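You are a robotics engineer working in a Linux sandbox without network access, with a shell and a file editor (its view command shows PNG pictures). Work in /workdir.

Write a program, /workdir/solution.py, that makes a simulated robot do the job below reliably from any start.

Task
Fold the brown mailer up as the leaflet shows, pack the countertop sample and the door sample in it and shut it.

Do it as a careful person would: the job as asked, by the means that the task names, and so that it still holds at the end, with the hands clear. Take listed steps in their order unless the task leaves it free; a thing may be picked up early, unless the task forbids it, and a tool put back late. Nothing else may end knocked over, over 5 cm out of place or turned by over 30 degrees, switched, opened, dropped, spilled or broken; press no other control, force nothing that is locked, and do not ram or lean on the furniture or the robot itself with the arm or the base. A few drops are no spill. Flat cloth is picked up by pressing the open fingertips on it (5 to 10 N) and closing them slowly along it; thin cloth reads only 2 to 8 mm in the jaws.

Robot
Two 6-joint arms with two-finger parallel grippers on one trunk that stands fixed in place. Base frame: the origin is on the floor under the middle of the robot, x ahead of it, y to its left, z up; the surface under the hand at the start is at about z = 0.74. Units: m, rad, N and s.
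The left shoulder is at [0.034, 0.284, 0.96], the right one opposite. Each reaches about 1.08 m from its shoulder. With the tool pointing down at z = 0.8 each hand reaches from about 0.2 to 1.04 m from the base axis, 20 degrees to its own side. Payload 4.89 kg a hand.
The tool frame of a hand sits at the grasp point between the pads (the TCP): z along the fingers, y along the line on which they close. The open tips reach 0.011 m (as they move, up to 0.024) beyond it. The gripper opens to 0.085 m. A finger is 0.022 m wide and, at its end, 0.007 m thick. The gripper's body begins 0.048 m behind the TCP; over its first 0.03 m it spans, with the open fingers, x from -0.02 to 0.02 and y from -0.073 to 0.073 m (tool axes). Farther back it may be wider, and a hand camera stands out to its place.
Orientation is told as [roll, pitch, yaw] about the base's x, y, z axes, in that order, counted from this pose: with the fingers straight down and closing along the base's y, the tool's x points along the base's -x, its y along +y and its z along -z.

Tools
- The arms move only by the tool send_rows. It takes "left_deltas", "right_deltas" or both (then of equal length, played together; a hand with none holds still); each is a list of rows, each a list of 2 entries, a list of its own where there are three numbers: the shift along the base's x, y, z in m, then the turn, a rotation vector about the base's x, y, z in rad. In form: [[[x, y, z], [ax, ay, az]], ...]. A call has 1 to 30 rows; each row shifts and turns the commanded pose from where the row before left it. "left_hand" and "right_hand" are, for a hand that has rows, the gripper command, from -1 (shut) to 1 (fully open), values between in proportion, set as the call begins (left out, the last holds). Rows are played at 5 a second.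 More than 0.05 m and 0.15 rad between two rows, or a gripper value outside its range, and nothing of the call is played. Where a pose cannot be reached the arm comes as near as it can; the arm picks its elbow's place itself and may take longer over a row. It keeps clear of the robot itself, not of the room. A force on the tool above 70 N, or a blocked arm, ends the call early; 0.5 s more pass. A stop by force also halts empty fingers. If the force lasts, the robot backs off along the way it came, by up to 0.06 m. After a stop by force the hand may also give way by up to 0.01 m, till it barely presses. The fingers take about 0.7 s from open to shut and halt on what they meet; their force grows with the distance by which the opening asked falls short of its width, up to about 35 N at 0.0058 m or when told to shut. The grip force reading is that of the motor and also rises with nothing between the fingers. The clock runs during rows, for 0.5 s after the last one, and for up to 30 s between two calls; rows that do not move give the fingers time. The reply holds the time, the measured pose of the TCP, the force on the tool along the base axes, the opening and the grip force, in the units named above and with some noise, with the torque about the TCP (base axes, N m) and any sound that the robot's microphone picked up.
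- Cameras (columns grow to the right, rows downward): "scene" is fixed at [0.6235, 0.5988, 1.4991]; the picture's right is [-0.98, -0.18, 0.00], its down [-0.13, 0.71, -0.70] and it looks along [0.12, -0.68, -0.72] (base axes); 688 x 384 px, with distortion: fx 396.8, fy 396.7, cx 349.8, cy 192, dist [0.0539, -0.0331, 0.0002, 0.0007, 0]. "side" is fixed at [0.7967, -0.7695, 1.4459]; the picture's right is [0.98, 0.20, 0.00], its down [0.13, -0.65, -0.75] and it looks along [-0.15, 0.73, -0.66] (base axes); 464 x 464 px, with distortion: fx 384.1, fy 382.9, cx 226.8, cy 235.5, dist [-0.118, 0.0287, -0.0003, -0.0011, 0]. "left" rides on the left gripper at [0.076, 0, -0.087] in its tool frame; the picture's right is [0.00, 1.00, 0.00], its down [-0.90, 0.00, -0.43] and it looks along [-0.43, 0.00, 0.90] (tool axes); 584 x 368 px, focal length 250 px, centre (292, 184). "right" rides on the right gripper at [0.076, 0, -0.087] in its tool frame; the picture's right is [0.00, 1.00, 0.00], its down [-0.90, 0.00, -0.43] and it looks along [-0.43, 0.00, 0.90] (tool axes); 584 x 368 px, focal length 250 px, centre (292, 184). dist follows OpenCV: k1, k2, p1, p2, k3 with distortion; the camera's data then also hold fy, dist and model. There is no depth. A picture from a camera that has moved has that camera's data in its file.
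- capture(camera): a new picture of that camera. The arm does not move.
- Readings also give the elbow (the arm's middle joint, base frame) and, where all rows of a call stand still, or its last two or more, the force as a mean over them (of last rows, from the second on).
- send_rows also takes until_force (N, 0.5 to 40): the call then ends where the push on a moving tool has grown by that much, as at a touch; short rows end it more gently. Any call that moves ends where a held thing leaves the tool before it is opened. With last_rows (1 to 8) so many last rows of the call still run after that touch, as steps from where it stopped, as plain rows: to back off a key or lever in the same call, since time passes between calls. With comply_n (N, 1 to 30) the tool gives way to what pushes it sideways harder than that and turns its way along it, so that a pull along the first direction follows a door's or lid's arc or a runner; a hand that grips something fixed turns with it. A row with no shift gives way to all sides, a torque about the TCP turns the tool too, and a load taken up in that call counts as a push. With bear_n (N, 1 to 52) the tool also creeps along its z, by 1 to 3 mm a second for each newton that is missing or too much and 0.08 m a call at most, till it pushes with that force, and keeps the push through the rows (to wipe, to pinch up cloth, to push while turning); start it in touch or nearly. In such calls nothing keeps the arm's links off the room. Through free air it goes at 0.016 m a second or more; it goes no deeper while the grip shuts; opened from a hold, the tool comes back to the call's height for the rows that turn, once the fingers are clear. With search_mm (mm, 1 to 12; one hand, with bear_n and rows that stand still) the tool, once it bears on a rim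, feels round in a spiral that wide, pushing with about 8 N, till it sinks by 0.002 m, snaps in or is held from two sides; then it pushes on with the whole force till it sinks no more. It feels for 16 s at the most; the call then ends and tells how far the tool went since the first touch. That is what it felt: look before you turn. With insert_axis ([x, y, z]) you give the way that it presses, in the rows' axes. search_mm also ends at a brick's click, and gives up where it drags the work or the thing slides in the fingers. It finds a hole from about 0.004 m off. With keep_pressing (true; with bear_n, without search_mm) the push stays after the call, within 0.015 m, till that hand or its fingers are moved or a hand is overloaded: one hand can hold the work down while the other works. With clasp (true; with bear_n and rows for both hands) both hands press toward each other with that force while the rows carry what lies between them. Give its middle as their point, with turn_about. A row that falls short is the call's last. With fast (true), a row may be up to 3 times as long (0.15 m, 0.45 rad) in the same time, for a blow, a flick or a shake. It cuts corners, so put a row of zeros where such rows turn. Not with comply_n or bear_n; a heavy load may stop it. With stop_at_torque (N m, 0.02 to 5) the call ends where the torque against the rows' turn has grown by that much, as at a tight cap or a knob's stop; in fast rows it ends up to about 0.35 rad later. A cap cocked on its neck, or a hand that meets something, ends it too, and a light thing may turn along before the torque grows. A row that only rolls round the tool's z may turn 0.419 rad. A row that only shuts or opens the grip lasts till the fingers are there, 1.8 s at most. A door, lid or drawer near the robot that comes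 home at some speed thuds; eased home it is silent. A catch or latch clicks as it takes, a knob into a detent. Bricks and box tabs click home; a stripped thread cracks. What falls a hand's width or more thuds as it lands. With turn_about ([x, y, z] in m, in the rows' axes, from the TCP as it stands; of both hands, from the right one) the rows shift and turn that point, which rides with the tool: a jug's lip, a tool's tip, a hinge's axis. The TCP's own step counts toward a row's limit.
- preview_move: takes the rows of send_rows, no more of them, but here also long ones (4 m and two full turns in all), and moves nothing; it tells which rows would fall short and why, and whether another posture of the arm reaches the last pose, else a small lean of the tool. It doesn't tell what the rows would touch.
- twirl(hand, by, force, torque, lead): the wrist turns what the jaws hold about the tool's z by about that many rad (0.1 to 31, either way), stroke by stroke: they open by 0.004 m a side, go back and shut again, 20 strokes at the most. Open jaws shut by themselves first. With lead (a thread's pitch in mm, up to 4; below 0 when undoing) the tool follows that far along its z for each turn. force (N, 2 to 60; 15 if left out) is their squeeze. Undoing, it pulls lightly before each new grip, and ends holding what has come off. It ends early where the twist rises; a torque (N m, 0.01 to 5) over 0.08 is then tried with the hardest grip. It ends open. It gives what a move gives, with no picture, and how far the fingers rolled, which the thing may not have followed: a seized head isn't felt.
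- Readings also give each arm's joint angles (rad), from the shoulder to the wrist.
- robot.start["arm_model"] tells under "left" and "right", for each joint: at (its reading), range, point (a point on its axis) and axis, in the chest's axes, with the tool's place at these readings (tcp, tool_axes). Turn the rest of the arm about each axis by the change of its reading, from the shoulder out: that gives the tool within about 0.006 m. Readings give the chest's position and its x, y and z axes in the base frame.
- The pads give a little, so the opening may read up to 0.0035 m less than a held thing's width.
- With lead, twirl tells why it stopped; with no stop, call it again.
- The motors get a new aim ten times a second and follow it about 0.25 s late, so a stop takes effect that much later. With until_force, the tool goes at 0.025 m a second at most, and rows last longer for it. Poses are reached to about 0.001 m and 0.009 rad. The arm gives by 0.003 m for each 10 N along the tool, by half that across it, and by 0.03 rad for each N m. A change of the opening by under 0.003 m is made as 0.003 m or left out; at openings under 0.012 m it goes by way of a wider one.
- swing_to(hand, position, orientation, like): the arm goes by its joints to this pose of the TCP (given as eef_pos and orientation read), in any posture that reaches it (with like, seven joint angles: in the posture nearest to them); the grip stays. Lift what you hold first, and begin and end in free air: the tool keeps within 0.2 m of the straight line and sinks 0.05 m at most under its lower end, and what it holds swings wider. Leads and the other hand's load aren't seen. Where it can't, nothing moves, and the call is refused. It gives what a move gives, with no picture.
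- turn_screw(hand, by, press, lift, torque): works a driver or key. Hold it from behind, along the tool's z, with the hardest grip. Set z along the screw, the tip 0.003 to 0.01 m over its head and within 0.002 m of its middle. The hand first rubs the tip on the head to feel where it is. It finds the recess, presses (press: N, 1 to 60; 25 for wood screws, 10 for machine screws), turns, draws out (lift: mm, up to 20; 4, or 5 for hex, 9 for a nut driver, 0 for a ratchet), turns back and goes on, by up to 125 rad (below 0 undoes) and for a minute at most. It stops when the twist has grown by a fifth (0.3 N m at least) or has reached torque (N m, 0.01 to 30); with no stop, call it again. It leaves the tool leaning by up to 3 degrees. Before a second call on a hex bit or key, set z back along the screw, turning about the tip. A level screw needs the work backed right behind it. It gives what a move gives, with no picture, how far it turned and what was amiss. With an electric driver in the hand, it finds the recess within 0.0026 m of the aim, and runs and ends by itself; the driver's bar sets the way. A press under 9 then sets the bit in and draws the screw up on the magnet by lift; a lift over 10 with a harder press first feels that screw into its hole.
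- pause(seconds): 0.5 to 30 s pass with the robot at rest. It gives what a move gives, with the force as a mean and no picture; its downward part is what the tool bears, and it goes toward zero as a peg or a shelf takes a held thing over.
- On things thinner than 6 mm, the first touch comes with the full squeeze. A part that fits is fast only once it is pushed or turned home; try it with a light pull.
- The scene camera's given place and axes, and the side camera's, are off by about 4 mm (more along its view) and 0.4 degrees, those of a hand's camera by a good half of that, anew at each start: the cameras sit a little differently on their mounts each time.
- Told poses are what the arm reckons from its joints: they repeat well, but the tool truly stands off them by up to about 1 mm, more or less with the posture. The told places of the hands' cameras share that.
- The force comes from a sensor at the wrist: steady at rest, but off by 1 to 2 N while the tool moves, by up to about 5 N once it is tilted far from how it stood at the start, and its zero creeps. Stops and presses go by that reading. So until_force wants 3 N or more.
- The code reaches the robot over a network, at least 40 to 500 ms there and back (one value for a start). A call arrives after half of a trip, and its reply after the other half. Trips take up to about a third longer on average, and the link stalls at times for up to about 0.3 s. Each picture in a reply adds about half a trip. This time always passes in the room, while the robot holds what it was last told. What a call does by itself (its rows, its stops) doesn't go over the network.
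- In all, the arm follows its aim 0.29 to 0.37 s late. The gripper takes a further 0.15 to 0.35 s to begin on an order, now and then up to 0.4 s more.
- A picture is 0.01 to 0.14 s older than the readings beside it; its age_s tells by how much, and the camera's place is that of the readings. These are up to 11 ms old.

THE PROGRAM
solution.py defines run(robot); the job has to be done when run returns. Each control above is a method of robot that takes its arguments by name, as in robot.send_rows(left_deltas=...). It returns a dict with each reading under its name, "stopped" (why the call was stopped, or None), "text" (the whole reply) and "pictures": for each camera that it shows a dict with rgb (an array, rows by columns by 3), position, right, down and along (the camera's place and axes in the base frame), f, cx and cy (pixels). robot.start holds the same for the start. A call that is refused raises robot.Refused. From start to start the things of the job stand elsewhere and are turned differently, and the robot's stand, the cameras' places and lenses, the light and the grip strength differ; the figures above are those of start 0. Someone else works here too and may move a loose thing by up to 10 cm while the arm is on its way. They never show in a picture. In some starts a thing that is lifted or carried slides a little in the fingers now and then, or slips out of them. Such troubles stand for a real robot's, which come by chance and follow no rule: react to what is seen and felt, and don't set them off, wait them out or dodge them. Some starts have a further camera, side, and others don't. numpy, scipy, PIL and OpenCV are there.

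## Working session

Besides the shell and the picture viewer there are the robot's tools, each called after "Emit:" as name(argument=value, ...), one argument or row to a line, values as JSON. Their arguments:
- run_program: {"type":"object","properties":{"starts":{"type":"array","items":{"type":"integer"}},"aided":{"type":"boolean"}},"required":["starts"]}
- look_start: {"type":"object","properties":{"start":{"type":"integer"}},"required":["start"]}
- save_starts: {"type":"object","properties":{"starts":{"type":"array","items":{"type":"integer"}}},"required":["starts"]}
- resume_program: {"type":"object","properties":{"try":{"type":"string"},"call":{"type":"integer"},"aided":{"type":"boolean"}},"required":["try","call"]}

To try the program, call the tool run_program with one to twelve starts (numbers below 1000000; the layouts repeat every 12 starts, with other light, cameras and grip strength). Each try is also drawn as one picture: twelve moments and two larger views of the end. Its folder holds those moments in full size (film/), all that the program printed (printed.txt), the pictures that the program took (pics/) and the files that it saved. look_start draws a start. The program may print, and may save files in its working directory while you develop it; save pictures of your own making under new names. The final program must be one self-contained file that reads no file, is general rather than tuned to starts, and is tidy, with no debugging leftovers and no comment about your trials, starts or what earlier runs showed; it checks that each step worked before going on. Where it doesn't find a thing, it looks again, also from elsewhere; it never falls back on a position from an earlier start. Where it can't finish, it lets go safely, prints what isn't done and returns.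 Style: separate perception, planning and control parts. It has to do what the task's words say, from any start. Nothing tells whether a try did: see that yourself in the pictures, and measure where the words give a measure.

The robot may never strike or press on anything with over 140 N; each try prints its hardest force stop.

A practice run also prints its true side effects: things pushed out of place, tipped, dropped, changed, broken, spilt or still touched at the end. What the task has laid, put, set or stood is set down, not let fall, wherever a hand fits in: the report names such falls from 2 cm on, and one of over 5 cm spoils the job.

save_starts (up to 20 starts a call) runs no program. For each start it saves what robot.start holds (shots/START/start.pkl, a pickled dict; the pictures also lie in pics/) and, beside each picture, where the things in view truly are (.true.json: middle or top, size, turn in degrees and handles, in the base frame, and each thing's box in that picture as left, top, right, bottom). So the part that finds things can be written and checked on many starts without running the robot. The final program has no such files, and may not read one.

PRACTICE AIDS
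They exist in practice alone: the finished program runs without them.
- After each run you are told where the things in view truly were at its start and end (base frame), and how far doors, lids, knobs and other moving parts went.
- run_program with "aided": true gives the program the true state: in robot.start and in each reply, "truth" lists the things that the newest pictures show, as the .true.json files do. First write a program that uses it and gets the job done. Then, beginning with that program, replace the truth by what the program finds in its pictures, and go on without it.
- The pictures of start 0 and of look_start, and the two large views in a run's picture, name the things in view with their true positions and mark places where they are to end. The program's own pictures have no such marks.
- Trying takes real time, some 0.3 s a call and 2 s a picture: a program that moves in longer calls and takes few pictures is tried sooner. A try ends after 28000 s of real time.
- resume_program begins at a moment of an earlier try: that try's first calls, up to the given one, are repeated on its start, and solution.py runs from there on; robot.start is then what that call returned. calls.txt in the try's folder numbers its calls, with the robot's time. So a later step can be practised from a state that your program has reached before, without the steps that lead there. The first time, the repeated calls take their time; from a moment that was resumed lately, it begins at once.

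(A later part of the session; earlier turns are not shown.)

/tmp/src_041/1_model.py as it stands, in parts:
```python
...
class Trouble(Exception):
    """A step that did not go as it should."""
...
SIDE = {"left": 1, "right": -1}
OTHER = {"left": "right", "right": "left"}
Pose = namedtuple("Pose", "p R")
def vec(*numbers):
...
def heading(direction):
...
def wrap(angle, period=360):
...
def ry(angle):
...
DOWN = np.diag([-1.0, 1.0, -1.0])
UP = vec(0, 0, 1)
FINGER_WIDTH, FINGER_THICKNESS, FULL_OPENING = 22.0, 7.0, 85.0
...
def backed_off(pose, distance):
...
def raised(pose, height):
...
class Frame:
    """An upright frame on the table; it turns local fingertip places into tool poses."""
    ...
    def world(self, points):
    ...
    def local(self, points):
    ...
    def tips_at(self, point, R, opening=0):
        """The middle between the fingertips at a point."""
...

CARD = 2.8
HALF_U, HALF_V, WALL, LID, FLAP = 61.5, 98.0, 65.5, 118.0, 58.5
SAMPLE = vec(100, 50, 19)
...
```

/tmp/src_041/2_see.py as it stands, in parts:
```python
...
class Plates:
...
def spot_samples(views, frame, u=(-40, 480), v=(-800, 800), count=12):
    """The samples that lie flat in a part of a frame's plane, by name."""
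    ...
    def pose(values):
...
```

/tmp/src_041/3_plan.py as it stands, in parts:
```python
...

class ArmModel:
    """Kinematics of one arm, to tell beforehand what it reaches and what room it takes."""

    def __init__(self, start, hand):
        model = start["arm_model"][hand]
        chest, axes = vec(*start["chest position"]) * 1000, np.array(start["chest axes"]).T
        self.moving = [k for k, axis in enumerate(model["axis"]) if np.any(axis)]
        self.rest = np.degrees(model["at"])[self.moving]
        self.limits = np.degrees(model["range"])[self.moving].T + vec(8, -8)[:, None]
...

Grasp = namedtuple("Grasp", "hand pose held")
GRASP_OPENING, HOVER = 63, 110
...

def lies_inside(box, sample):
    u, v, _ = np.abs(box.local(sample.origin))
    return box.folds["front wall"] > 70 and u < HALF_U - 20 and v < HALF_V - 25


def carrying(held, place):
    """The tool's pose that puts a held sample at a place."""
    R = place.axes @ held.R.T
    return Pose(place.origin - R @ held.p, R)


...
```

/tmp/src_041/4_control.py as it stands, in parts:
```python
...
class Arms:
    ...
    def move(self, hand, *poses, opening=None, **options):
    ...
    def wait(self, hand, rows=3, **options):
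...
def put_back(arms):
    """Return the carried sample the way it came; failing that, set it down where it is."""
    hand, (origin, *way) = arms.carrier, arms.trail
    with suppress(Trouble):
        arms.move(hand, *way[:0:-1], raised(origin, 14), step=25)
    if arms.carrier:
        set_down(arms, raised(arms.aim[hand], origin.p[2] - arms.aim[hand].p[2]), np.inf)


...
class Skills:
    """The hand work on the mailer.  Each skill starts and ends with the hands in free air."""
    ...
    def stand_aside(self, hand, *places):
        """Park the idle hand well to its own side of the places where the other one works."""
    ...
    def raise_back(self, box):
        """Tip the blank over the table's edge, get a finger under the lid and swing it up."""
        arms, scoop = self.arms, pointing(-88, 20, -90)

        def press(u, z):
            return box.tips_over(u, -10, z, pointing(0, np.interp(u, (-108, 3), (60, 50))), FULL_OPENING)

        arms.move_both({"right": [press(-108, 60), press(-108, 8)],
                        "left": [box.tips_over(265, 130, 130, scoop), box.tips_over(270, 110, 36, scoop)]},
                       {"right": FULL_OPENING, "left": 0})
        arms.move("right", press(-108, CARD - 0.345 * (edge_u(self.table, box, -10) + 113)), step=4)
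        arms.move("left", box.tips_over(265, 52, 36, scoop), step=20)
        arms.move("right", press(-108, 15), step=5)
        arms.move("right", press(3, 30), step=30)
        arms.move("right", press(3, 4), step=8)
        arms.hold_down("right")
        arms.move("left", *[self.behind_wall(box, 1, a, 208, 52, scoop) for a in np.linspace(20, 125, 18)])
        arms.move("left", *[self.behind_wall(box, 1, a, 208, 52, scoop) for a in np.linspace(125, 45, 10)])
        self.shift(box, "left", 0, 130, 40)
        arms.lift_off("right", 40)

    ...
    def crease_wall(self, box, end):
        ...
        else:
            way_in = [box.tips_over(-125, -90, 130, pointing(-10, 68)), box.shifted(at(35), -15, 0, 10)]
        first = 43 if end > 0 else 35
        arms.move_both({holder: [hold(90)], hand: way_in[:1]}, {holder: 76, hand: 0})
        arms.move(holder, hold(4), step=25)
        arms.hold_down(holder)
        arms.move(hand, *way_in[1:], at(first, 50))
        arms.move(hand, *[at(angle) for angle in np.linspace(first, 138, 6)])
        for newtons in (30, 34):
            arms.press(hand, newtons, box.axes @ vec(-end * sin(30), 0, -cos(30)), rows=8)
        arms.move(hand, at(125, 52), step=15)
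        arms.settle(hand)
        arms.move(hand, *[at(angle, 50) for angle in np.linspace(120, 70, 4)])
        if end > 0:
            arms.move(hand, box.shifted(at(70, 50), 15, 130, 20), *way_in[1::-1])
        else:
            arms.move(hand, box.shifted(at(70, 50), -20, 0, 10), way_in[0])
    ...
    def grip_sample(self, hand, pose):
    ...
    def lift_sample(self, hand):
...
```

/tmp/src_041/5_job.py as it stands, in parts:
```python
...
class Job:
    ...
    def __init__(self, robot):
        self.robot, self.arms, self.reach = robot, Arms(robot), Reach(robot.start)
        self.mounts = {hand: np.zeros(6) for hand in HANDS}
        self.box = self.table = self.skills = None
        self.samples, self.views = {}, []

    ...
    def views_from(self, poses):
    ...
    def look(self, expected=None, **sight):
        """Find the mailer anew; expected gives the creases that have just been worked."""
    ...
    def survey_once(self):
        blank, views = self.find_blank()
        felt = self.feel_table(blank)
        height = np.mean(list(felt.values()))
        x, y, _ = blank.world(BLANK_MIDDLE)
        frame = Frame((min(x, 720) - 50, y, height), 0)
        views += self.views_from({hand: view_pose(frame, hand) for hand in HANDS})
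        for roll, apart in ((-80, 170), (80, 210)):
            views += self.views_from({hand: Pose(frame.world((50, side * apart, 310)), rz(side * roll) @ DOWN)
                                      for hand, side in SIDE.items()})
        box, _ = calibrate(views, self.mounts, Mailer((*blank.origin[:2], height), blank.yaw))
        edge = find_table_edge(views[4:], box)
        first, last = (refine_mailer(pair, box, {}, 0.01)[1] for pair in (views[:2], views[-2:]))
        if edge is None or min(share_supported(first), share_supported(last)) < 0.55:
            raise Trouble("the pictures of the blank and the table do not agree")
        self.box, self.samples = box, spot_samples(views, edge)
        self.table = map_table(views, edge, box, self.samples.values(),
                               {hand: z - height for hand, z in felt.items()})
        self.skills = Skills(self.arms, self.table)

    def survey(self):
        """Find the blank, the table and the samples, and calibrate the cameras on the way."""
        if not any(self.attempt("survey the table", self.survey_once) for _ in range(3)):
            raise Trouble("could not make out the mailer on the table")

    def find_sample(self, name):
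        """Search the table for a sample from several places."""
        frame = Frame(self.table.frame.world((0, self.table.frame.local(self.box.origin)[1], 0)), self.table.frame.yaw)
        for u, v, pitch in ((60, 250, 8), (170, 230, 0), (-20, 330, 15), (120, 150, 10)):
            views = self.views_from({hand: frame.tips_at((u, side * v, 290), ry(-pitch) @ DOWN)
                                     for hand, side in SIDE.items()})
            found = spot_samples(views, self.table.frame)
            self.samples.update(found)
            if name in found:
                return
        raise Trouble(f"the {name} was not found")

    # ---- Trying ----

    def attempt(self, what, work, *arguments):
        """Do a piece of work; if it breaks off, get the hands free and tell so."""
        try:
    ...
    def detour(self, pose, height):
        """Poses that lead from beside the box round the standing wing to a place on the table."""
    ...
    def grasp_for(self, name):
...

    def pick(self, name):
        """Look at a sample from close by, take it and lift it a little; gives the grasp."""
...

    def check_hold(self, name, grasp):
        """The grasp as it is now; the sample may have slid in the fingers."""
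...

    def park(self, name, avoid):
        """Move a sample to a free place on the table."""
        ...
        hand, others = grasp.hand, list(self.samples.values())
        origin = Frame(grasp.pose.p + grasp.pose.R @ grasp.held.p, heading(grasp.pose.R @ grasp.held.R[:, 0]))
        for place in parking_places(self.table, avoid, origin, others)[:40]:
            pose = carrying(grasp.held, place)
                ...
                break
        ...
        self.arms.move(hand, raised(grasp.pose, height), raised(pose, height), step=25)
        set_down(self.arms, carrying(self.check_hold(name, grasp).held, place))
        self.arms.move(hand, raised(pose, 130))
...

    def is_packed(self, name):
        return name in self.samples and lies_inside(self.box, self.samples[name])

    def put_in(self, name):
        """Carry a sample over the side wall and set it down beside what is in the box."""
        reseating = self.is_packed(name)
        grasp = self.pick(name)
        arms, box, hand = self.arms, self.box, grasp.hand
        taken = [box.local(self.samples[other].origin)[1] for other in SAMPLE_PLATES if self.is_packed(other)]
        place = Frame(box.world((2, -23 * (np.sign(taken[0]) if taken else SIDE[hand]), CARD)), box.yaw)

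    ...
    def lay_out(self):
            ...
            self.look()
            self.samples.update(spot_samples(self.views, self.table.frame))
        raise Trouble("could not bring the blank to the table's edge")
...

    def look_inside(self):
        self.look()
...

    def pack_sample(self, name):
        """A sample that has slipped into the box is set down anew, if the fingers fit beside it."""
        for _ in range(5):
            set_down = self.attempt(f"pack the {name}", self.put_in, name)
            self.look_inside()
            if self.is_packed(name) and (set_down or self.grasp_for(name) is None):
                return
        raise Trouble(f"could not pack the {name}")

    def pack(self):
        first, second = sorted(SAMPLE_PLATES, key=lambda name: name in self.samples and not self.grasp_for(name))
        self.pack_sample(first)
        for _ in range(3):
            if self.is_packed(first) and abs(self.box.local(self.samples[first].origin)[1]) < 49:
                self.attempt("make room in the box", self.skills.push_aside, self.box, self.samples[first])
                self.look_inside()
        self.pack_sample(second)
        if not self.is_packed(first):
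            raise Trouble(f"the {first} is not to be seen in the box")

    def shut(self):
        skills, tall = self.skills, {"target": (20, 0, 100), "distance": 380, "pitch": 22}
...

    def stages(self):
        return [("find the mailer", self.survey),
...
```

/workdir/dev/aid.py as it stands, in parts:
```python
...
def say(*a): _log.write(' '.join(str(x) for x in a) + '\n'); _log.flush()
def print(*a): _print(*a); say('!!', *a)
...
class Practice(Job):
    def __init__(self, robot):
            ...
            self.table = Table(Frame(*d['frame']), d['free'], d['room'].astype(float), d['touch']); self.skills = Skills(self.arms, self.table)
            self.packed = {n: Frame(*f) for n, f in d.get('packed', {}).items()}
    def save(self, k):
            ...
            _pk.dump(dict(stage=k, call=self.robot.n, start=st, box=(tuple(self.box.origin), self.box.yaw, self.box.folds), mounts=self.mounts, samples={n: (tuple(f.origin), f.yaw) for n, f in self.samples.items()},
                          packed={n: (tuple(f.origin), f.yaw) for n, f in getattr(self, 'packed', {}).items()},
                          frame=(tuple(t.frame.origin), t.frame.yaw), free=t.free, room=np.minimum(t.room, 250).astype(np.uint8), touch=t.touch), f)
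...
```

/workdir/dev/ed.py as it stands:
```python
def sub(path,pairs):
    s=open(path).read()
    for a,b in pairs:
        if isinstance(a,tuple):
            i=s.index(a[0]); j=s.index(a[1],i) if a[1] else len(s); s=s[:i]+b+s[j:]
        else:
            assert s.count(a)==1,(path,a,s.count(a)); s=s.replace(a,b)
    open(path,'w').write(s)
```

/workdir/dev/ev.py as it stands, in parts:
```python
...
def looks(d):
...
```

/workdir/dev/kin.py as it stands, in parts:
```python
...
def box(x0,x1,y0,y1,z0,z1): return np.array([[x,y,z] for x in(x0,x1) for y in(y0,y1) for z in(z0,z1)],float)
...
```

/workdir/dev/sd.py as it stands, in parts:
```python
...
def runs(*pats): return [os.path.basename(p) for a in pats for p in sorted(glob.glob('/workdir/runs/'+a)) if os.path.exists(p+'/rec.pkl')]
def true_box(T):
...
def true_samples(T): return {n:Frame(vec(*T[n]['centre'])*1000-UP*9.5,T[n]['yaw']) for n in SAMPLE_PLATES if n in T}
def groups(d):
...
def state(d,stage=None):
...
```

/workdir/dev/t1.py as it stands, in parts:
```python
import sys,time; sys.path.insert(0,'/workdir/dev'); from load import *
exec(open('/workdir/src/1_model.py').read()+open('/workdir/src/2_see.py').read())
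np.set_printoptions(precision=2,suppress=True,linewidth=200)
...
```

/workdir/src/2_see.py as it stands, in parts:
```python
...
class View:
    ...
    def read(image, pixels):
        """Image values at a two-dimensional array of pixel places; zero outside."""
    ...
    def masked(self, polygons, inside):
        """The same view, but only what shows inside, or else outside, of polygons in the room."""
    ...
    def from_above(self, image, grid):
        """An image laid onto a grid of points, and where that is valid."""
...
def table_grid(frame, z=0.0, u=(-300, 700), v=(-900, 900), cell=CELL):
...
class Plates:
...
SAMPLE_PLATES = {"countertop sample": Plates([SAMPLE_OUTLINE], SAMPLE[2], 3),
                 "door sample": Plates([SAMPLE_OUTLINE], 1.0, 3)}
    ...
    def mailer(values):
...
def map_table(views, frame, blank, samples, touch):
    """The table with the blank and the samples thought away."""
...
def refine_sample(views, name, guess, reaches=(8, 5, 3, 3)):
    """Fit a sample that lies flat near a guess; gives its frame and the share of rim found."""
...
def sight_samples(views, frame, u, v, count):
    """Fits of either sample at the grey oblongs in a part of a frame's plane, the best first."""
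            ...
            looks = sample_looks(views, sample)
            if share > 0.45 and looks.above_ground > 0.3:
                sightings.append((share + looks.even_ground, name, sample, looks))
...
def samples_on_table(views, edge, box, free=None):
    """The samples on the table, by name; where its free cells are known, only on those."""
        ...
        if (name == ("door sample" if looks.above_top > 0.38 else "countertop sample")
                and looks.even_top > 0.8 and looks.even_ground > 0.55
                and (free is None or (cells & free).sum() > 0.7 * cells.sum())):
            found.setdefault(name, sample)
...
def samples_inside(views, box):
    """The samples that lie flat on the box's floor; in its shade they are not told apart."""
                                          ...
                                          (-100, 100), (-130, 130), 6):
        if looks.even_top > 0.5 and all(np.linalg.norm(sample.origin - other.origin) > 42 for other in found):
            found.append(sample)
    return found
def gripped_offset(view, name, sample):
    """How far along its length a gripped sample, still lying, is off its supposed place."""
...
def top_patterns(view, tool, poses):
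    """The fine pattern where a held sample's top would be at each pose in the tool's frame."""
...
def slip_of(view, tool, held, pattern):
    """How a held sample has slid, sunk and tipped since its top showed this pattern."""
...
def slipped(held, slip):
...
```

View /workdir/v/s.png

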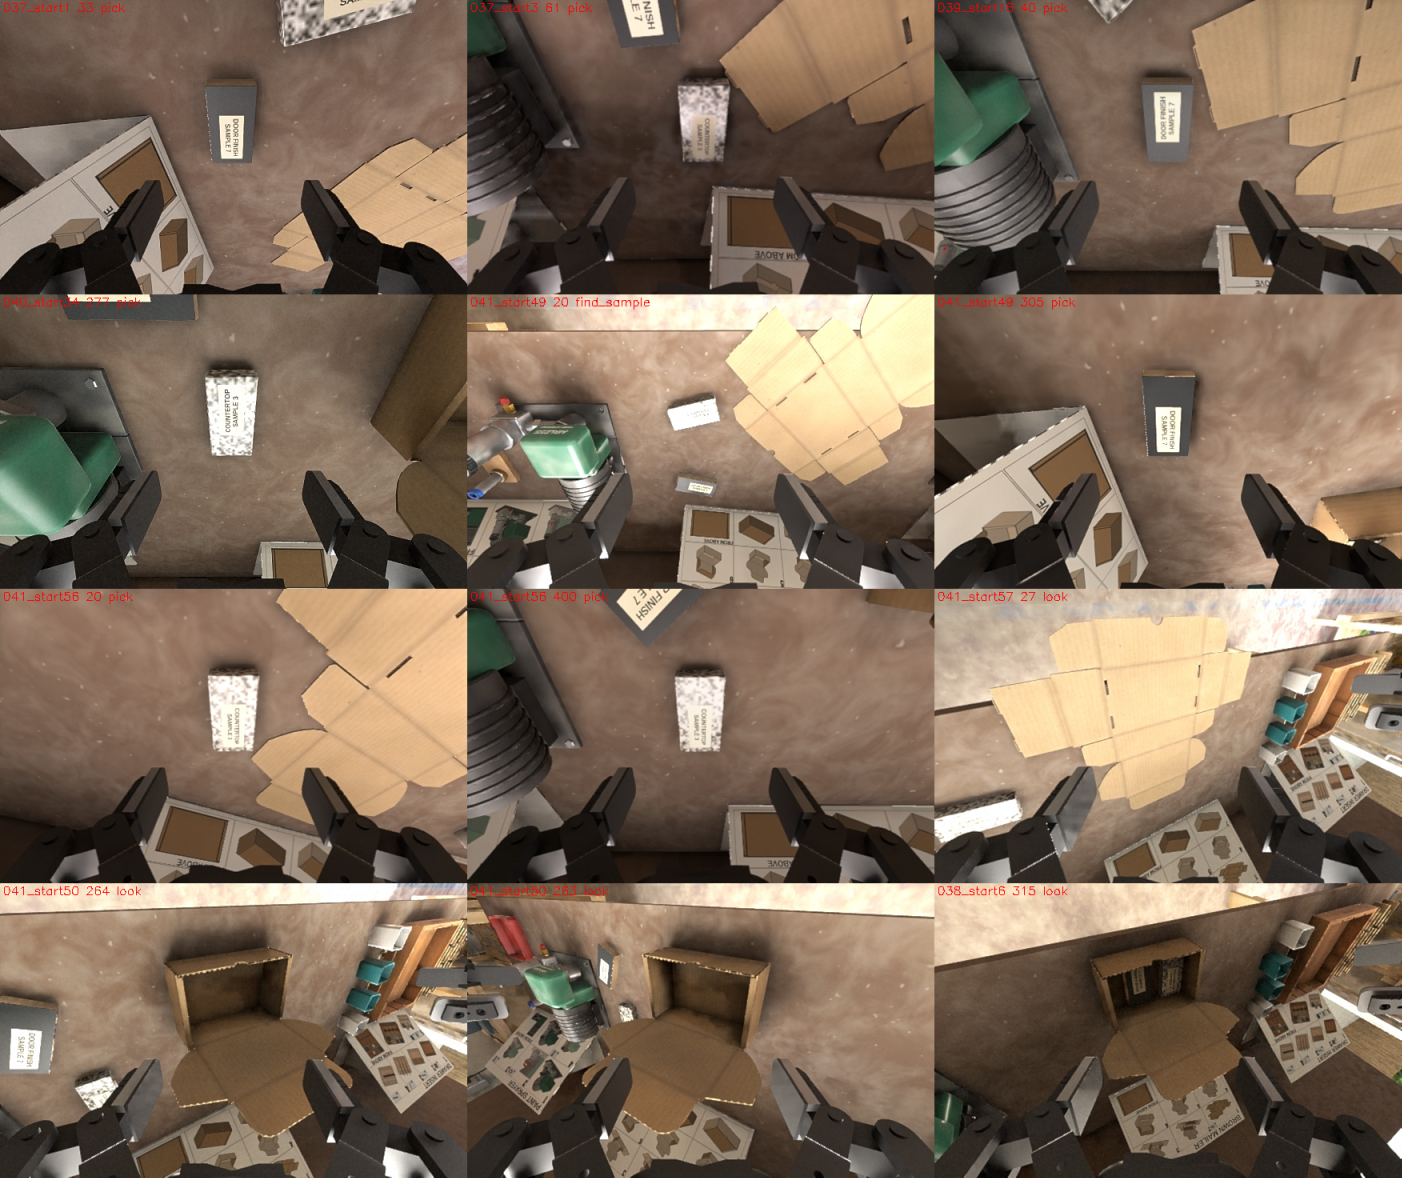

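```bash
cd /workdir; cat > /tmp/t.py <<'E'
exec(open('/workdir/dev/sd.py').read())
def show(vs,fr,u,v,c,b):
    for n,s,l in sight_samples(vs,fr,u,v,c)[:4]:
        g=table_grid(s,19,(-46,47),(-22,23),2); gr=table_grid(s,19,(-74,75),(-48,49),2); gy=[]
        for w in vs:
            c_,ok=w.from_above(w.chroma,g); c2,ok2=w.from_above(w.chroma,gr)
            gy.append(round(ok.mean(),2))
        print('   ',n[:4],b.local(s.origin)[:2],round(s.yaw),round(refine_sample(vs,n,s,(3,))[1],2),np.array(l),gy)
for d,c in(('041_start57',27),('041_start50',264),('041_start50',311),('041_start48',279),('038_start6',315),('040_start31',231)):
    tag,rs=[g for g in groups(d) if g[1][-1]['call']==c][0]; b=true_box(rs[-1]['truth']); vs=[r['view'] for r in rs]; print(d,c)
    if c<30: show(vs,state(d).frame,(0,480),(-800,800),14,b)
    else:
        rim=b.world([(u*(HALF_U-2),v*(HALF_V-10),WALL) for u,v in((-1,-1),(1,-1),(1,1),(-1,1))]); show([v.masked([rim],True) for v in vs],Frame(b.world((0,0,CARD)),b.yaw),(-100,100),(-130,130),6,b)
E
python3 /tmp/t.py; sed -n '45,75p' runs/041_start49/log.txt | cut -c1-250
```

```text
041_start57 27
    door [ 134.96 -317.11] 81 0.84 [0.07 0.79 1.   0.83] [np.float64(1.0), np.float64(0.12)]
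    door [400.65 663.9 ] 47 0.65 [0.05 0.69 0.86 0.65] [np.float64(0.0), np.float64(1.0)]
    coun [398.91 663.5 ] 52 0.48 [0.06 0.67 0.85 0.63] [np.float64(0.0), np.float64(1.0)]
    coun [ 64.83 513.6 ] 77 0.71 [0.08 0.79 0.99 0.2 ] [np.float64(0.0), np.float64(1.0)]
041_start50 264
    coun [ 47.7  113.68] -2 0.49 [0.14 0.35 0.97 0.74] [np.float64(0.0), np.float64(0.82)]
041_start50 311
    coun [ 51.44 114.47] -1 0.57 [0.15 0.38 0.98 0.8 ] [np.float64(0.0), np.float64(0.79)]
041_start48 279
    coun [   7.96 -113.44] -1 0.5 [0.41 1.29 1.   0.74] [np.float64(0.91), np.float64(0.0)]
038_start6 315
    door [ 4.8  57.82] -3 0.98 [0.35 1.   0.92 0.85] [np.float64(0.86), np.float64(0.9)]
    coun [ 4.83 57.83] -2 0.94 [0.35 1.   0.93 0.85] [np.float64(0.85), np.float64(0.9)]
    coun [  5.08 -21.96] 0 0.92 [1.11 1.09 0.91 0.84] [np.float64(0.9), np.float64(0.91)]
    door [  5.16 -22.02] 1 0.8 [1.11 1.08 0.9  0.83] [np.float64(0.91), np.float64(0.91)]
040_start31 231
    coun [   7.6  -124.86] -4 0.6 [0.14 0.84 1.   0.94] [np.float64(0.65), np.float64(0.0)]
    coun [   7.84 -125.11] -4 0.6 [0.14 0.83 1.   0.93] [np.float64(0.64), np.float64(0.0)]
53 89s slide_blank: l [138 143 39] F[0 0 0] o0 r [-81 -166 39] F[1 2 1] o0 |
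54 90s slide_blank: l [139 143 25] F[0 0 0] o0 r [-81 -166 24] F[0 1 0] o0 |
55 92s slide_blank: l [137 131 24] F[0 2 3] o0 r [-75 -161 24] F[-1 -1 5] o0 |
56 94s slide_blank: l [166 112 24] F[0 0 0] o0 r [-105 -125 24] F[-1 2 2] o0 | brown@[625 243 742 -38 0] STOP stopped in row 8 (left hand): the force on the tool passed i
!! lay the blank out: stopped in row 8 (left hand): the force on the tool passed its limit at 70 N (the readings are from after the stop); the commanded pose is now the measured one
57 96s attempt: l [166 112 49] F[0 0 -1] o0 |
58 97s attempt: r [-105 -125 48] F[1 0 0] o0 |
59 99s attempt: l [167 111 109] F[0 0 0] o0 |
60 100s attempt: r [-105 -125 109] F[0 1 0] o0 |
61 102s attempt: l [167 112 204] F[0 0 -1] o0 |
62 103s attempt: r [-105 -125 205] F[0 0 -1] o0 |
63 106s look: l [117 167 255] F[0 -1 0] o85 r [-106 59 255] F[1 2 0] o85 |
   LOOK 0.1s [626.7 241.7] 52.1 
   err [ 0.1 -2.1] 0.1 
66 109s slide_blank: l [137 142 83] F[0 0 0] o0 r [-81 -166 83] F[1 0 0] o0 |
67 111s slide_blank: l [138 143 39] F[0 0 0] o0 r [-81 -166 39] F[0 1 0] o0 |
68 112s slide_blank: l [138 142 25] F[0 0 0] o0 r [-81 -166 24] F[0 1 0] o0 |
69 114s slide_blank: l [137 130 24] F[0 2 2] o0 r [-75 -160 24] F[0 0 2] o0 |
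70 119s slide_blank: l [203 17 27] F[1 4 9] o0 r [-156 3 23] F[0 1 1] o0 | brown@[614 288 741 -85 0]
71 120s slide_blank: l [207 17 27] F[-5 -1 11] o0 r [-159 4 23] F[0 1 0] o0 | brown@[616 292 741 -85 0]
72 122s slide_blank: l [209 19 82] F[0 0 -1] o0 r [-160 5 82] F[0 1 -1] o0 |
73 124s look: l [-66 124 255] F[1 -1 0] o85 r [-65 -124 254] F[-1 2 1] o85 |
   LOOK 0.1s [615.4 292.1] 5.4 
   err [-0.6  0.1] 0.4 
76 128s slide_blank: l [81 167 83] F[0 0 0] o0 r [80 -166 83] F[-1 1 0] o0 |
77 129s slide_blank: l [81 167 39] F[0 0 0] o0 r [81 -166 39] F[0 0 0] o0 |
78 131s slide_blank: l [81 167 25] F[0 0 0] o0 r [81 -166 25] F[0 1 0] o0 |
79 132s slide_blank: l [75 161 24] F[1 1 2] o0 r [75 -160 24] F[0 1 2] o0 |
80 134s slide_blank: l [67 155 24] F[1 2 2] o0 r [37 -164 24] F[2 1 2] o0 | brown@[593 295 742 -90 0]
81 135s slide_blank: l [70 157 24] F[-2 0 2] o0 r [39 -167 24] F[-1 2 3] o0 |
82 136s slide_blank: l [70 158 82] F[-1 0 -1] o0 r [40 -167 83] F[-1 0 0] o0 |
```

```bash
cd /workdir; cat > /tmp/e2.py <<'E'
exec(open('/workdir/dev/ed.py').read())
sub('/workdir/src/2_see.py',[
('''                and looks.even_top > 0.8 and looks.even_ground > 0.55
''','''                and looks.even_top > 0.8 and looks.even_ground > 0.64
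'''),
('''            if share > 0.45 and looks.above_ground > 0.3:''','''            if share > 0.5 and looks.above_ground > 0.3:'''),
('''        if looks.even_top > 0.5 and all(np.linalg.norm(sample.origin - other.origin) > 42 for other in found):
''','''        u, v, _ = np.abs(box.local(sample.origin))
        if (u < HALF_U - 20 and v < HALF_V - 25 and looks.even_top > 0.5
                and all(apart(sample, other) > 42 for other in found)):
'''),
])
sub('/workdir/src/1_model.py',[('''CARD = 2.8
''','''def apart(one, other):
    """Distance between two frames."""
    return np.linalg.norm(one.origin - other.origin)


CARD = 2.8
''')])
sub('/workdir/src/3_plan.py',[(('def lies_inside(','def carrying('),'')])
sub('/workdir/src/4_control.py',[('for newtons in (30, 34):','for newtons in (30, 34, 37, 40):')])
sub('/workdir/src/5_job.py',[
('self.samples, self.views = {}, []','self.samples, self.packed, self.views = {}, set(), []'),
(('        self.box, self.samples = box, spot_samples(views, edge)','        self.skills = Skills(self.arms'),'''        self.box, self.samples = box, samples_on_table(views, edge, box)
        for poses in search_poses(edge, box):
            if len(self.samples) < len(SAMPLE_PLATES):
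                self.samples = {**samples_on_table(self.views_from(poses), edge, box), **self.samples}
        if len(self.samples) < len(SAMPLE_PLATES):
            raise Trouble("not both samples are to be seen")
        self.table = map_table(views, edge, box, self.samples.values(),
                               {hand: z - height for hand, z in felt.items()})
'''),
('could not make out the mailer on the table','could not make out the mailer and the samples on the table'),
(('    def find_sample(self, name):','    # ---- Trying'),'''    def on_table(self, views):
        found = samples_on_table(views, self.table.frame, self.box, self.table.free)
        return {name: sample for name, sample in found.items() if name not in self.packed}

    def find_sample(self, name):
        """Search the table for a sample from several places."""
        for poses in search_poses(self.table.frame, self.box):
            found = self.on_table(self.views_from(poses))
            if name in found:
                self.samples[name] = found[name]
                return
        raise Trouble(f"the {name} was not found")

    def follow_samples(self, views):
        """Note where the samples on the table are now; someone may have nudged them."""
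        for name, sample in self.on_table(views).items():
            if name in self.samples and apart(sample, self.samples[name]) < 140:
                self.samples[name] = sample

    def look_inside(self, name):
        """Note what lies in the box: the sample packed earlier, if any, and perhaps the named one."""
        self.look()
        inside = samples_inside(self.views, self.box)
        self.packed.discard(name)
        for other in self.packed if inside else ():
            inside.sort(key=lambda sample: apart(sample, self.samples[other]))
            self.samples[other] = inside.pop(0)
        if inside:
            self.packed.add(name)
            self.samples[name] = inside[0]

'''),
(('    def pick(self, name):','    def park(self'),'''    def see_closely(self, name, hand):
        """A sample's place from the hand that hovers over it; forgets it if it isn't there."""
        views, before = [self.view(hand)], self.samples.pop(name)
        if name in self.packed:
            seen = [sample for sample in samples_inside(views, self.box) if apart(sample, before) < 20]
            self.samples[name] = seen[0] if seen else before
        else:
            self.samples.update({other: sample for other, sample in self.on_table(views).items()
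                                 if other == name or other in self.samples and apart(sample, self.samples[other]) < 140})

    def pick(self, name):
        """Look at a sample from close by, take it and lift it a little; gives the grasp."""
        arms = self.arms
        for _ in range(4):
            if name not in self.samples:
                self.find_sample(name)
                self.look()
            grasp = self.grasp_for(name)
            if grasp is None:
                raise Trouble(f"there is no room to grip the {name}")
            hand, hover = grasp.hand, backed_off(grasp.pose, HOVER)
            self.skills.stand_aside(OTHER[hand], self.box.origin, hover.p)
            arms.move(hand, *self.detour(hover, 170), hover, hover, opening=FULL_OPENING)
            self.see_closely(name, hand)
            closer = self.grasp_for(name) if name in self.samples else None
            if closer and closer.hand == hand and np.linalg.norm(closer.pose.p - grasp.pose.p) < 25:
                return self.take(name, closer)
            arms.move(hand, *self.detour(hover, 170)[::-1])
        raise Trouble(f"the {name} could not be taken")

    def take(self, name, grasp):
        """Grip a sample, see how it sits between the fingers and lift it."""
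        arms, hand = self.arms, grasp.hand
        del self.samples[name]
        self.packed.discard(name)
        arms.move(hand, raised(grasp.pose, 70))
        self.skills.grip_sample(hand, grasp.pose)
        view, tool = self.view(hand), arms.pose(hand)
        offset = gripped_offset(view, name, lying_place(grasp.held, tool))
        if abs(offset) > 20:
            raise Trouble(f"the {name} is gripped too far from its middle")
        held = slipped(grasp.held, (offset if abs(offset) > 4.5 else 0, 0, 0))
        self.skills.lift_sample(hand)
        return grasp._replace(held=held, pattern=top_patterns(view, tool, [held])[0])

    def check_hold(self, grasp):
        """The grasp as it is now; the sample may have slid in the fingers."""
        self.arms.wait(grasp.hand, 1)
        slip = slip_of(self.view(grasp.hand), self.arms.pose(grasp.hand), grasp.held, grasp.pattern)
        if (np.abs(slip) > (20, 10, 20)).any():
            raise Trouble("the sample does not sit well in the fingers")
        return grasp._replace(held=slipped(grasp.held, slip)) if (np.abs(slip) > (3, 6, 4)).any() else grasp

'''),
('''        origin = Frame(grasp.pose.p + grasp.pose.R @ grasp.held.p, heading(grasp.pose.R @ grasp.held.R[:, 0]))
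''','''        origin = lying_place(grasp.held, grasp.pose)
'''),
('self.check_hold(name, grasp).held','self.check_hold(grasp).held'),
(('    def is_packed(self, name):','    def put_in('),''),
('reseating = self.is_packed(name)','reseating = name in self.packed'),
('for other in SAMPLE_PLATES if self.is_packed(other)]','for other in self.packed]'),
('''step=30)
            grasp = self.check_hold(name, grasp)''','''step=30)
            grasp = self.check_hold(grasp)'''),
('''step=25)
            grasp = self.check_hold(name, grasp)''','''step=25)
            grasp = self.check_hold(grasp)'''),
('self.samples.update(spot_samples(self.views, self.table.frame))','self.follow_samples(self.views)'),
(('    def look_inside(self):','    def shut(self)'),'''    def pack_sample(self, name):
        """A sample that has slipped into the box is set down anew, if the fingers fit beside it."""
        for _ in range(5):
            set_down = self.attempt(f"pack the {name}", self.put_in, name)
            self.look_inside(name)
            if name in self.packed and (set_down or self.grasp_for(name) is None):
                return
        raise Trouble(f"could not pack the {name}")

    def pack(self):
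        first, second = sorted(SAMPLE_PLATES, key=lambda name: name in self.samples and not self.grasp_for(name))
        self.pack_sample(first)
        for _ in range(3):
            if abs(self.box.local(self.samples[first].origin)[1]) < 49:
                self.attempt("make room in the box", self.skills.push_aside, self.box, self.samples[first])
                self.look_inside(second)
        self.pack_sample(second)

'''),
])
sub('/workdir/src/3_plan.py',[('Grasp = namedtuple("Grasp", "hand pose held")','''# A grasp: the hand, its pose, the sample's pose in the tool's frame and, once it is
# gripped, the pattern that the hand's camera sees on it.
Grasp = namedtuple("Grasp", "hand pose held pattern", defaults=[None])'''),
('''def carrying(held, place):''','''def lying_place(held, tool):
    """The place of a level sample that a tool at this pose holds."""
    return Frame(tool.p + tool.R @ held.p, heading(tool.R @ held.R[:, 0]))


def carrying(held, place):'''),
('''class ArmModel:''','''def search_poses(edge, box):
    """Poses of both hands from which to look over the table on either side of the mailer."""
    frame = Frame(edge.world((0, edge.local(box.origin)[1], 0)), edge.yaw)
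    return [{hand: frame.tips_at((u, side * v, 290), ry(-pitch) @ DOWN) for hand, side in SIDE.items()}
            for u, v, pitch in ((60, 250, 8), (170, 230, 0), (-20, 330, 15), (120, 150, 10))]


class ArmModel:'''),
])
sub('/workdir/dev/aid.py',[
(('    def check_hold(self, name, grasp):','    def stages(self)'),'''    def held_err(self, grasp, tag):
        tool = self.arms.pose(grasp.hand); t = min((_now[n] for n in SAMPLE_PLATES if n in _now), key=lambda t: np.linalg.norm(vec(*t['centre']) * 1000 - tool.p), default=None)
        say('   HELD', tag, t and ((vec(*t['centre']) * 1000 - tool.p) @ tool.R - grasp.held.p) @ grasp.held.R - UP * 9.5, t and t.get('tilt'))
    def take(self, name, grasp):
        g = super().take(name, grasp); self.held_err(g, 'take %s err' % ((g.held.p - grasp.held.p) @ g.held.R)[0].round(1)); return g
    def check_hold(self, grasp):
        g = super().check_hold(grasp); self.held_err(g, 'same err' if g is grasp else 'SLIP %s err' % ((g.held.p - grasp.held.p) @ grasp.held.R)); return g
    def look_inside(self, name):
        super().look_inside(name); say('   INSIDE', self.packed, {n[:4]: (self.box.local(f.origin)[:2], round(wrap(f.yaw - self.box.yaw, 180))) for n, f in self.samples.items()})
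'''),
("self.packed = {n: Frame(*f) for n, f in d.get('packed', {}).items()}","self.packed = set(d.get('packed', ()))"),
("packed={n: (tuple(f.origin), f.yaw) for n, f in getattr(self, 'packed', {}).items()},","packed=list(self.packed),"),
])
E
python3 /tmp/e2.py; grep -n "spot_samples\|is_packed\|lies_inside\|refine_held\|\.through" src/* dev/aid.py dev/dry.py; cat dev/dry.py | head -70
```

```text
dev/dry.py:68:def spot_samples_dry(views,frame,*a,**k): return {J.want:frame} if a else {}
dev/dry.py:75:        two=any(self.is_packed(n) for n in SAMPLE_PLATES); super().put_in(name); self.samples[name]=Frame(self.box.world((2,-23 if two else 23,CARD)),self.box.yaw)
dev/dry.py:78:        global spot_samples
dev/dry.py:80:        b,f=spot_blank(vs[:2],740); self.box,f=calibrate(vs,self.mounts,b); edge=find_table_edge(vs[2:6],self.box); self.samples=spot_samples(vs,edge)
dev/dry.py:81:        self.table=map_table(vs,edge,self.box,self.samples.values(),{h:0 for h in HANDS}); self.skills=Skills(self.arms,self.table); spot_samples=spot_samples_dry
"""Dry run of the real program on a recorded survey: python3 dev/dry.py 036_start3 [-v]"""
import sys,os,glob,time; sys.path.insert(0,'/workdir/dev')
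import kin; from load import *
exec(''.join(open(f).read() for f in sorted(glob.glob('/workdir/src/*.py'))))
np.set_printoptions(precision=1,suppress=True,linewidth=200)
REN={'front wall':'Fw','back wall':'Bw','tuck flap':'tuckflap','lid':'lid','base':'base'}
for h,S in(('left','L'),('right','R')): REN.update({h+' back ear':S+'Be',h+' front ear':S+'Fe',h+' wing':S+'lidwg',h+' outer wall':S+'ow',h+' wall top':S+'wt',h+' inner wall':S+'iw'})
class Dry:
    class Refused(Exception): pass
    def __init__(s,T,edge):
        s.q={h:kin.ARM[h].q0.copy() for h in kin.ARM}; s.op={h:0.085 for h in s.q}; s.t=0; s.edge=edge; s.n=0; s.F={h:0 for h in s.q}; s.shut={h:0 for h in s.q}
        s.cmd={h:kin.ARM[h].fk(s.q[h])[:2] for h in s.q}; s.start={**kin.ST,**s.reply()}; s.T=T; s.seg=[]; s.pics=[]
    def reply(s,stop=None):
        r={'time':s.t,'stopped':stop,'text':''}
        for h in s.q:
            p,R=s.cmd[h]; r[h+'_eef_pos']=p.copy(); r[h+'_orientation']=Rotation.from_matrix(R@DOWN).as_euler('xyz'); r[h+'_opening']=s.op[h]
            r[h+'_wrist_force']=vec(0,0,s.F[h]); r[h+'_joint angles']=np.insert(s.q[h],2,0)
        return r
    def where(s):
        f=sys._getframe(2)
        while f:
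            if isinstance(f.f_locals.get('self'),(Skills,Job)) and f.f_code.co_name not in('shift','views_from','view','pinch_card','overbend'): return f.f_code.co_name
            f=f.f_back
    def send_rows(s,**a):
        w=s.where(); n=max(len(a.get(h+'_deltas',[])) for h in s.q); s.n+=1
        if not s.seg or s.seg[-1]['name']!=w: s.seg.append(dict(name=w,arms=(9,''),own=9,tab=9,body=9,err=0,dq=0,el=0,near={},t=0,box=s.job.box,rows=[]))
        g=s.seg[-1]
        for h in s.q:
            if h+'_hand' in a:
                s.op[h]=(a[h+'_hand']+1)*0.0425
                if s.op[h]<1e-4 and (not np.any(a[h+'_deltas']) or w=='roll_side'): s.op[h]={'grip_sample':0.05,'roll_side':0.009}.get(w,0.003)
            if h+'_deltas' in a: s.F[h]=a.get('bear_n',0)
        for i in range(n):
            for h in s.q:
                if h+'_deltas' in a:
                    d,t=a[h+'_deltas'][i]; assert np.linalg.norm(d)<=0.0501 and np.linalg.norm(t)<=0.1501
                    p,R=s.cmd[h]; s.cmd[h]=(p+d,Rotation.from_rotvec(t).as_matrix()@R)
                    q,e=kin.ARM[h].ik(*s.cmd[h],s.q[h]); g['dq']=max(g['dq'],np.abs(q-s.q[h]).max()); s.q[h]=q; g['el']=max(g['el'],abs(np.degrees(q[2]))); g['err']=max(g['err'],e)
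            if i%2 and i<n-1: continue
            c,o,S,G=kin.clearance(s.q,s.op); g['arms']=min(g['arms'],c); g['own']=min(g['own'],o[0])
            for h in s.q:
                k=S[h][0][S[h][0][:,0]+S[h][0][:,3]>s.edge]; t=S[h][0][[m in('fore','w1','w2','w3') for m in S[h][1]]]; gg=G[h][(kin.gpoints(s.op[h])[:,2]<-0.015)&(G[h][:,0]>s.edge)]
                b1,b2=(np.hypot(np.maximum(t[:,0]-0.115,0),np.maximum(np.abs(t[:,1])-0.15,0))-t[:,3]).min(),(np.hypot(np.maximum(t[:,0]-0.12,0),np.maximum(t[:,2]-0.824,0))-0.102).min(); g['body']=min(g['body'],b1,b2)
                if min(b1,b2)<0.008 and '-b' in sys.argv: print('    body',w,s.n,i,h,'trunk %.0f plate %.0f'%(b1*1e3,b2*1e3),s.job.box.local(s.cmd[h][0]*1e3),kin.ARM[h].fk(s.q[h])[2][3:5].ravel()*1e3)
                g['tab']=min([g['tab']]+list(gg[:,2]-0.74)+list(k[:,2]-k[:,3]-0.74))
                if h+'_deltas' in a: g['rows'].append((h,np.vstack([np.c_[G[h][::3],np.zeros(len(G[h][::3]))],S[h][0]])*1000,s.n))
            if '%s:%d'%(w,s.n) in sys.argv and i==n-1:
                b=s.job.box; im=kin.views(kin.scene(s.q,s.op,{REN[k]:v for k,v in b.folds.items()},b.origin/1000,b.axes,s.edge)); s.pics.append(im)
        g['t']+=n*0.2+0.8; s.t+=n*0.2+0.8; return s.reply()
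    def report(s,after):
        for g in s.seg:
            near={}; box=after if g['name']=='look' else g['box']; pl=box.placements(); pa=after.placements()
            for (name,panel),side in zip(PANELS.items(),MAILER_PLATES.sides):
                if name=='base' or (g['name']!='look' and np.abs(pl[name][0]-pa[name][0]).max()>0.3): continue
                for h,P,n in g['rows']:
                    f=(P[:,:3]-pl[name][1])@pl[name][0]; d=(np.hypot(np.maximum((f[:,:2]@side[0].T-side[1]).max(1),0),np.maximum(np.abs(f[:,2]-1.4)-1.4,0))-P[:,3]).min(); k=h[0]+':'+REN[name]
                    if d<6 and d<near.get(k,(99,))[0]: near[k]=(d,n)
            obst=[(n.split()[0],Frame(vec(*t['centre'])*1000,t['yaw']),vec(*t['size'])*500) for n,t in s.T.items() if 'size' in t and 'centre' in t and not n.startswith('brown') and 'sample' not in n]
            obst+=[(n[:4],Frame(f.origin+UP*9.5,f.yaw),SAMPLE/2) for n,f in s.job.samples.items()] if g['name'] not in('grip_sample','lift_sample','park','pick','push_aside') else []
            for name,f,half in obst:
                for h,P,n in g['rows']:
                    d=(np.linalg.norm(np.maximum(np.abs(f.local(P[:,:3]))-half,0),axis=1)-P[:,3]).min(); k=h[0]+':'+name
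                    if d<25 and d<near.get(k,(99,))[0]: near[k]=(d,n)
            bad=g['arms'][0]<0.02 or g['own']<0.015 or g['body']<0.005 or g['tab']<0.008 or g['err']>0.002 or g['dq']>0.45 or g['el']>150
            if '-v' in sys.argv or bad or any(k[2:] not in REN.values() for k in near) or (near and g['name'] in('look','pick','park','put_in')):
                print('%-16s %3.0fs arms %4.0f %-11s own %4.0f body %4.0f table %4.0f ik %.3f dq %.2f el %.0f  %s'%(g['name'],g['t'],g['arms'][0]*1e3,g['arms'][1],g['own']*1e3,g['body']*1e3,min(g['tab']*1e3,999),g['err'],g['dq'],g['el'],' '.join('%s=%.0f#%d'%(k,*v) for k,v in near.items())))
        s.seg=[]
def spot_samples_dry(views,frame,*a,**k): return {J.want:frame} if a else {}
class DryJob(Job):
    def view(self,hand): return None
```

```bash
cd /workdir; cat > /tmp/e3.py <<'E'
exec(open('/workdir/dev/ed.py').read())
sub('/workdir/src/5_job.py',[
(('    def follow_samples(self, views):','    def look_inside('),'''    def follow_samples(self, views):
        """Note where the samples on the table are now, as someone may nudge them; gives those seen."""
        seen = {name: sample for name, sample in self.on_table(views).items()
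                if name in self.samples and apart(sample, self.samples[name]) < 140}
        self.samples.update(seen)
        return seen

'''),
(('    def see_closely(self','    def pick(self'),'''    def see_closely(self, name, hand):
        """Place a sample anew from the hand that hovers over it; forget it if it isn't there."""
        views = [self.view(hand)]
        if name in self.packed:
            for sample in samples_inside(views, self.box):
                if apart(sample, self.samples[name]) < 20:
                    self.samples[name] = sample
        elif name not in self.follow_samples(views):
            del self.samples[name]

''')])
E
python3 /tmp/e3.py; sed -n '68,100p' dev/dry.py; cat > dev/t13.py <<'E'
exec(open('/workdir/dev/sd.py').read())
def one(d):
    out=[]; ref=None; last=-99; rng=np.random.default_rng(1)
    for tag,rs in groups(d):
        if tag=='pick': ref=None
        if tag!='check_hold': continue
        for r in rs:
            tool=Pose(*r['pose']); S=true_samples(r['truth']); n=min(S,key=lambda n:np.linalg.norm(S[n].origin-tool.p)); s=S[n]; tilt=r['truth'][n]['tilt']
            if ref is None:
                s=Frame(s.origin,s.yaw if (s.axes[:,0]@tool.R[:,0])<0 else s.yaw+180)
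                errs=[gripped_offset(r['view'],n,Frame(s.world((-k,0,0)),s.yaw))-k for k in(0,9,-16,26)]; out.append(('grip',d,r['call'],n[:4],np.array(errs)))
                held=Pose((s.origin-tool.p)@tool.R,tool.R.T@s.axes); ref=(r['view'],tool)
            else:
                t0=time.time(); pat=top_patterns(*ref,[held])[0]; got=slip_of(r['view'],tool,held,pat); z=top_patterns(r['view'],tool,[held])[0]@pat
                sl=vec(rng.uniform(-15,15),rng.uniform(-8,0),rng.uniform(-12,12)); R=held.R@ry(-sl[2]); h2=Pose(held.p-R@vec(sl[0],0,sl[1]),R)
                out.append(('hold',d,r['call'],n[:4],np.r_[got,z,slip_of(r['view'],tool,h2,pat)-sl,(time.time()-t0)/2]))
    return out
if __name__=='__main__':
    R=sum(Pool(2).map(one,runs('039*','04*'),1),[])
    for k,lim in(('grip',lambda a:np.abs(a).max()>4),('hold',lambda a:a[:3].any() or np.abs(a[4:7]).max()>5)):
        A=np.array([r[4] for r in R if r[0]==k]); print(k,len(A)); print(np.percentile(np.abs(A),(0,5,50,95,100),axis=0))
        for r in [r for r in R if r[0]==k and lim(r[4])][:14]: print(*r)
E
python3 dev/t13.py
```

```text
def spot_samples_dry(views,frame,*a,**k): return {J.want:frame} if a else {}
class DryJob(Job):
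    def view(self,hand): return None
    def read_mailer(self,views,guess,expected,*a): guess=guess.folded(expected); self.robot.report(guess); return guess
    def check_hold(self,name,grasp): return grasp
    def look_inside(self): self.look()
    def put_in(self,name):
        two=any(self.is_packed(n) for n in SAMPLE_PLATES); super().put_in(name); self.samples[name]=Frame(self.box.world((2,-23 if two else 23,CARD)),self.box.yaw)
    def pick(self,name): self.want=name; return super().pick(name)
    def survey(self):
        global spot_samples
        vs=[View(r['pic'],self.mounts[r.get('hand') or r['tag'].split()[1]],Pose(*r['pose'])) for r in R[:8]]
        b,f=spot_blank(vs[:2],740); self.box,f=calibrate(vs,self.mounts,b); edge=find_table_edge(vs[2:6],self.box); self.samples=spot_samples(vs,edge)
        self.table=map_table(vs,edge,self.box,self.samples.values(),{h:0 for h in HANDS}); self.skills=Skills(self.arms,self.table); spot_samples=spot_samples_dry
        print('edge',edge.origin,edge.yaw,'span',free_span(self.table,self.box),'goal',work_place(self.table,self.box).origin,{n:(f.origin[:2],round(f.yaw)) for n,f in self.samples.items()})
        im=np.dstack([self.table.free*120+np.minimum(self.table.room,130)]*3).astype(np.uint8)[::-1,::-1]; cv2.imwrite('/workdir/v/map_%s.png'%sys.argv[1],im)
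    def park(self,name,avoid): super().park(name,avoid); print('   parked',name,self.samples[name].origin,round(self.samples[name].yaw))
if __name__=='__main__':
    R=load(sys.argv[1]); T={}; [T.update(r['truth']) for r in R[:9]]; s=int(sys.argv[1].split('start')[1])%12
    if os.path.exists('/workdir/dev/dry_extra.py'): exec(open('/workdir/dev/dry_extra.py').read())
    d=Dry(T,0.57 if s in(1,5,6) else 0.52); J=d.job=DryJob(d); t0=time.time()
    sb=Skills.slide_blank
    def slide(self,st): print('   stroke to',st.end.origin,round(st.end.yaw)); sb(self,st)
    Skills.slide_blank=slide; pa=Skills.push_aside; st=Skills.seat_tabs
    def push_aside(self,box,sm): pa(self,box,sm); sm.origin[:]=box.world((4,56,CARD))
    def seat_tabs(self,*a): st(self,*a); self.arms.clicks+=2
    Skills.push_aside=push_aside; Skills.seat_tabs=seat_tabs
    J.run(); d.report(J.box); print('calls',d.n,'robot time %.0f'%d.t,'cpu %.0f'%(time.time()-t0))
    if d.pics: cv2.imwrite('/workdir/v/dry.png',np.vstack(d.pics)[:,:,::-1])
grip 39
[[0.01 0.02 0.01 0.01]
 [0.04 0.03 0.04 0.03]
 [0.95 1.16 1.07 1.16]
 [4.56 4.7  4.52 4.58]
 [6.29 7.26 6.27 6.27]]
grip 040_start29 26 coun [-4.36 -4.22 -4.24 -4.24]
grip 040_start34 26 door [-1.67 -1.66 -1.67 -4.8 ]
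grip 040_start34 315 door [-1.72 -4.36 -1.72 -4.38]
grip 041_start48 26 door [-1.79 -4.47 -1.79 -4.49]
grip 041_start48 264 coun [-4.58 -4.53 -4.56 -4.56]
grip 041_start48 354 coun [-4.2  -4.13 -4.17 -4.17]
grip 041_start50 26 coun [-2.36 -7.26 -2.36 -2.36]
grip 041_start54 46 coun [-4.56 -4.46 -4.52 -4.52]
grip 041_start54 270 coun [-4.08 -4.04 -4.07 -4.07]
grip 041_start56 26 coun [-3.9  -4.03 -4.06 -4.06]
grip 041_start56 438 door [-6.29 -6.25 -6.27 -6.27]
hold 54
[[ 0.    0.    0.    0.02  0.17  0.4   0.54  0.12]
 [ 0.    0.    0.    0.52  0.17  0.4   0.54  0.13]
 [ 0.    0.    0.    0.84  2.72  1.69  1.84  0.13]
 [ 0.    0.    0.    0.98  7.67  4.55  8.54  0.16]
 [ 2.    6.    0.    1.   38.17 10.03 15.08  0.19]]
hold 039_start16 30 door [ 0.    0.    0.    0.93 -0.35  0.4   8.54  0.19]
hold 039_start19 30 door [ 0.    0.    0.    0.79  5.65 -2.6  -3.46  0.16]
hold 039_start22 30 door [ 0.    0.    0.    0.67 -0.35  0.4   8.54  0.14]
hold 040_start28 30 door [ 0.    0.    0.    0.9  -0.35  0.4   8.54  0.13]
hold 040_start29 325 door [ 0.    0.    0.    0.81 10.17 -7.03 -4.92  0.13]
hold 040_start34 30 door [ 0.    0.    0.    0.8  -0.35  0.4   8.54  0.14]
hold 040_start34 319 door [0.   0.   0.   0.81 5.11 1.69 4.72 0.13]
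hold 040_start34 322 door [ 0.    0.    0.    0.86  5.4  -2.07 -1.67  0.13]
hold 041_start48 30 door [ 0.    0.    0.    0.8  -0.35  0.4   8.54  0.14]
hold 041_start48 268 coun [ 0.    0.    0.    0.57 -5.46  2.51  1.84  0.13]
hold 041_start48 390 door [ 0.    0.    0.    0.57  7.4  -5.07 10.33  0.14]
hold 041_start49 283 coun [ 0.    0.    0.    0.79  6.54 -3.49 -2.16  0.14]
hold 041_start49 315 door [  0.     0.     0.    -0.14  38.17 -10.03  15.08   0.13]
hold 041_start54 30 door [ 0.    0.    0.    0.96 -0.35  0.4   8.54  0.16]
```

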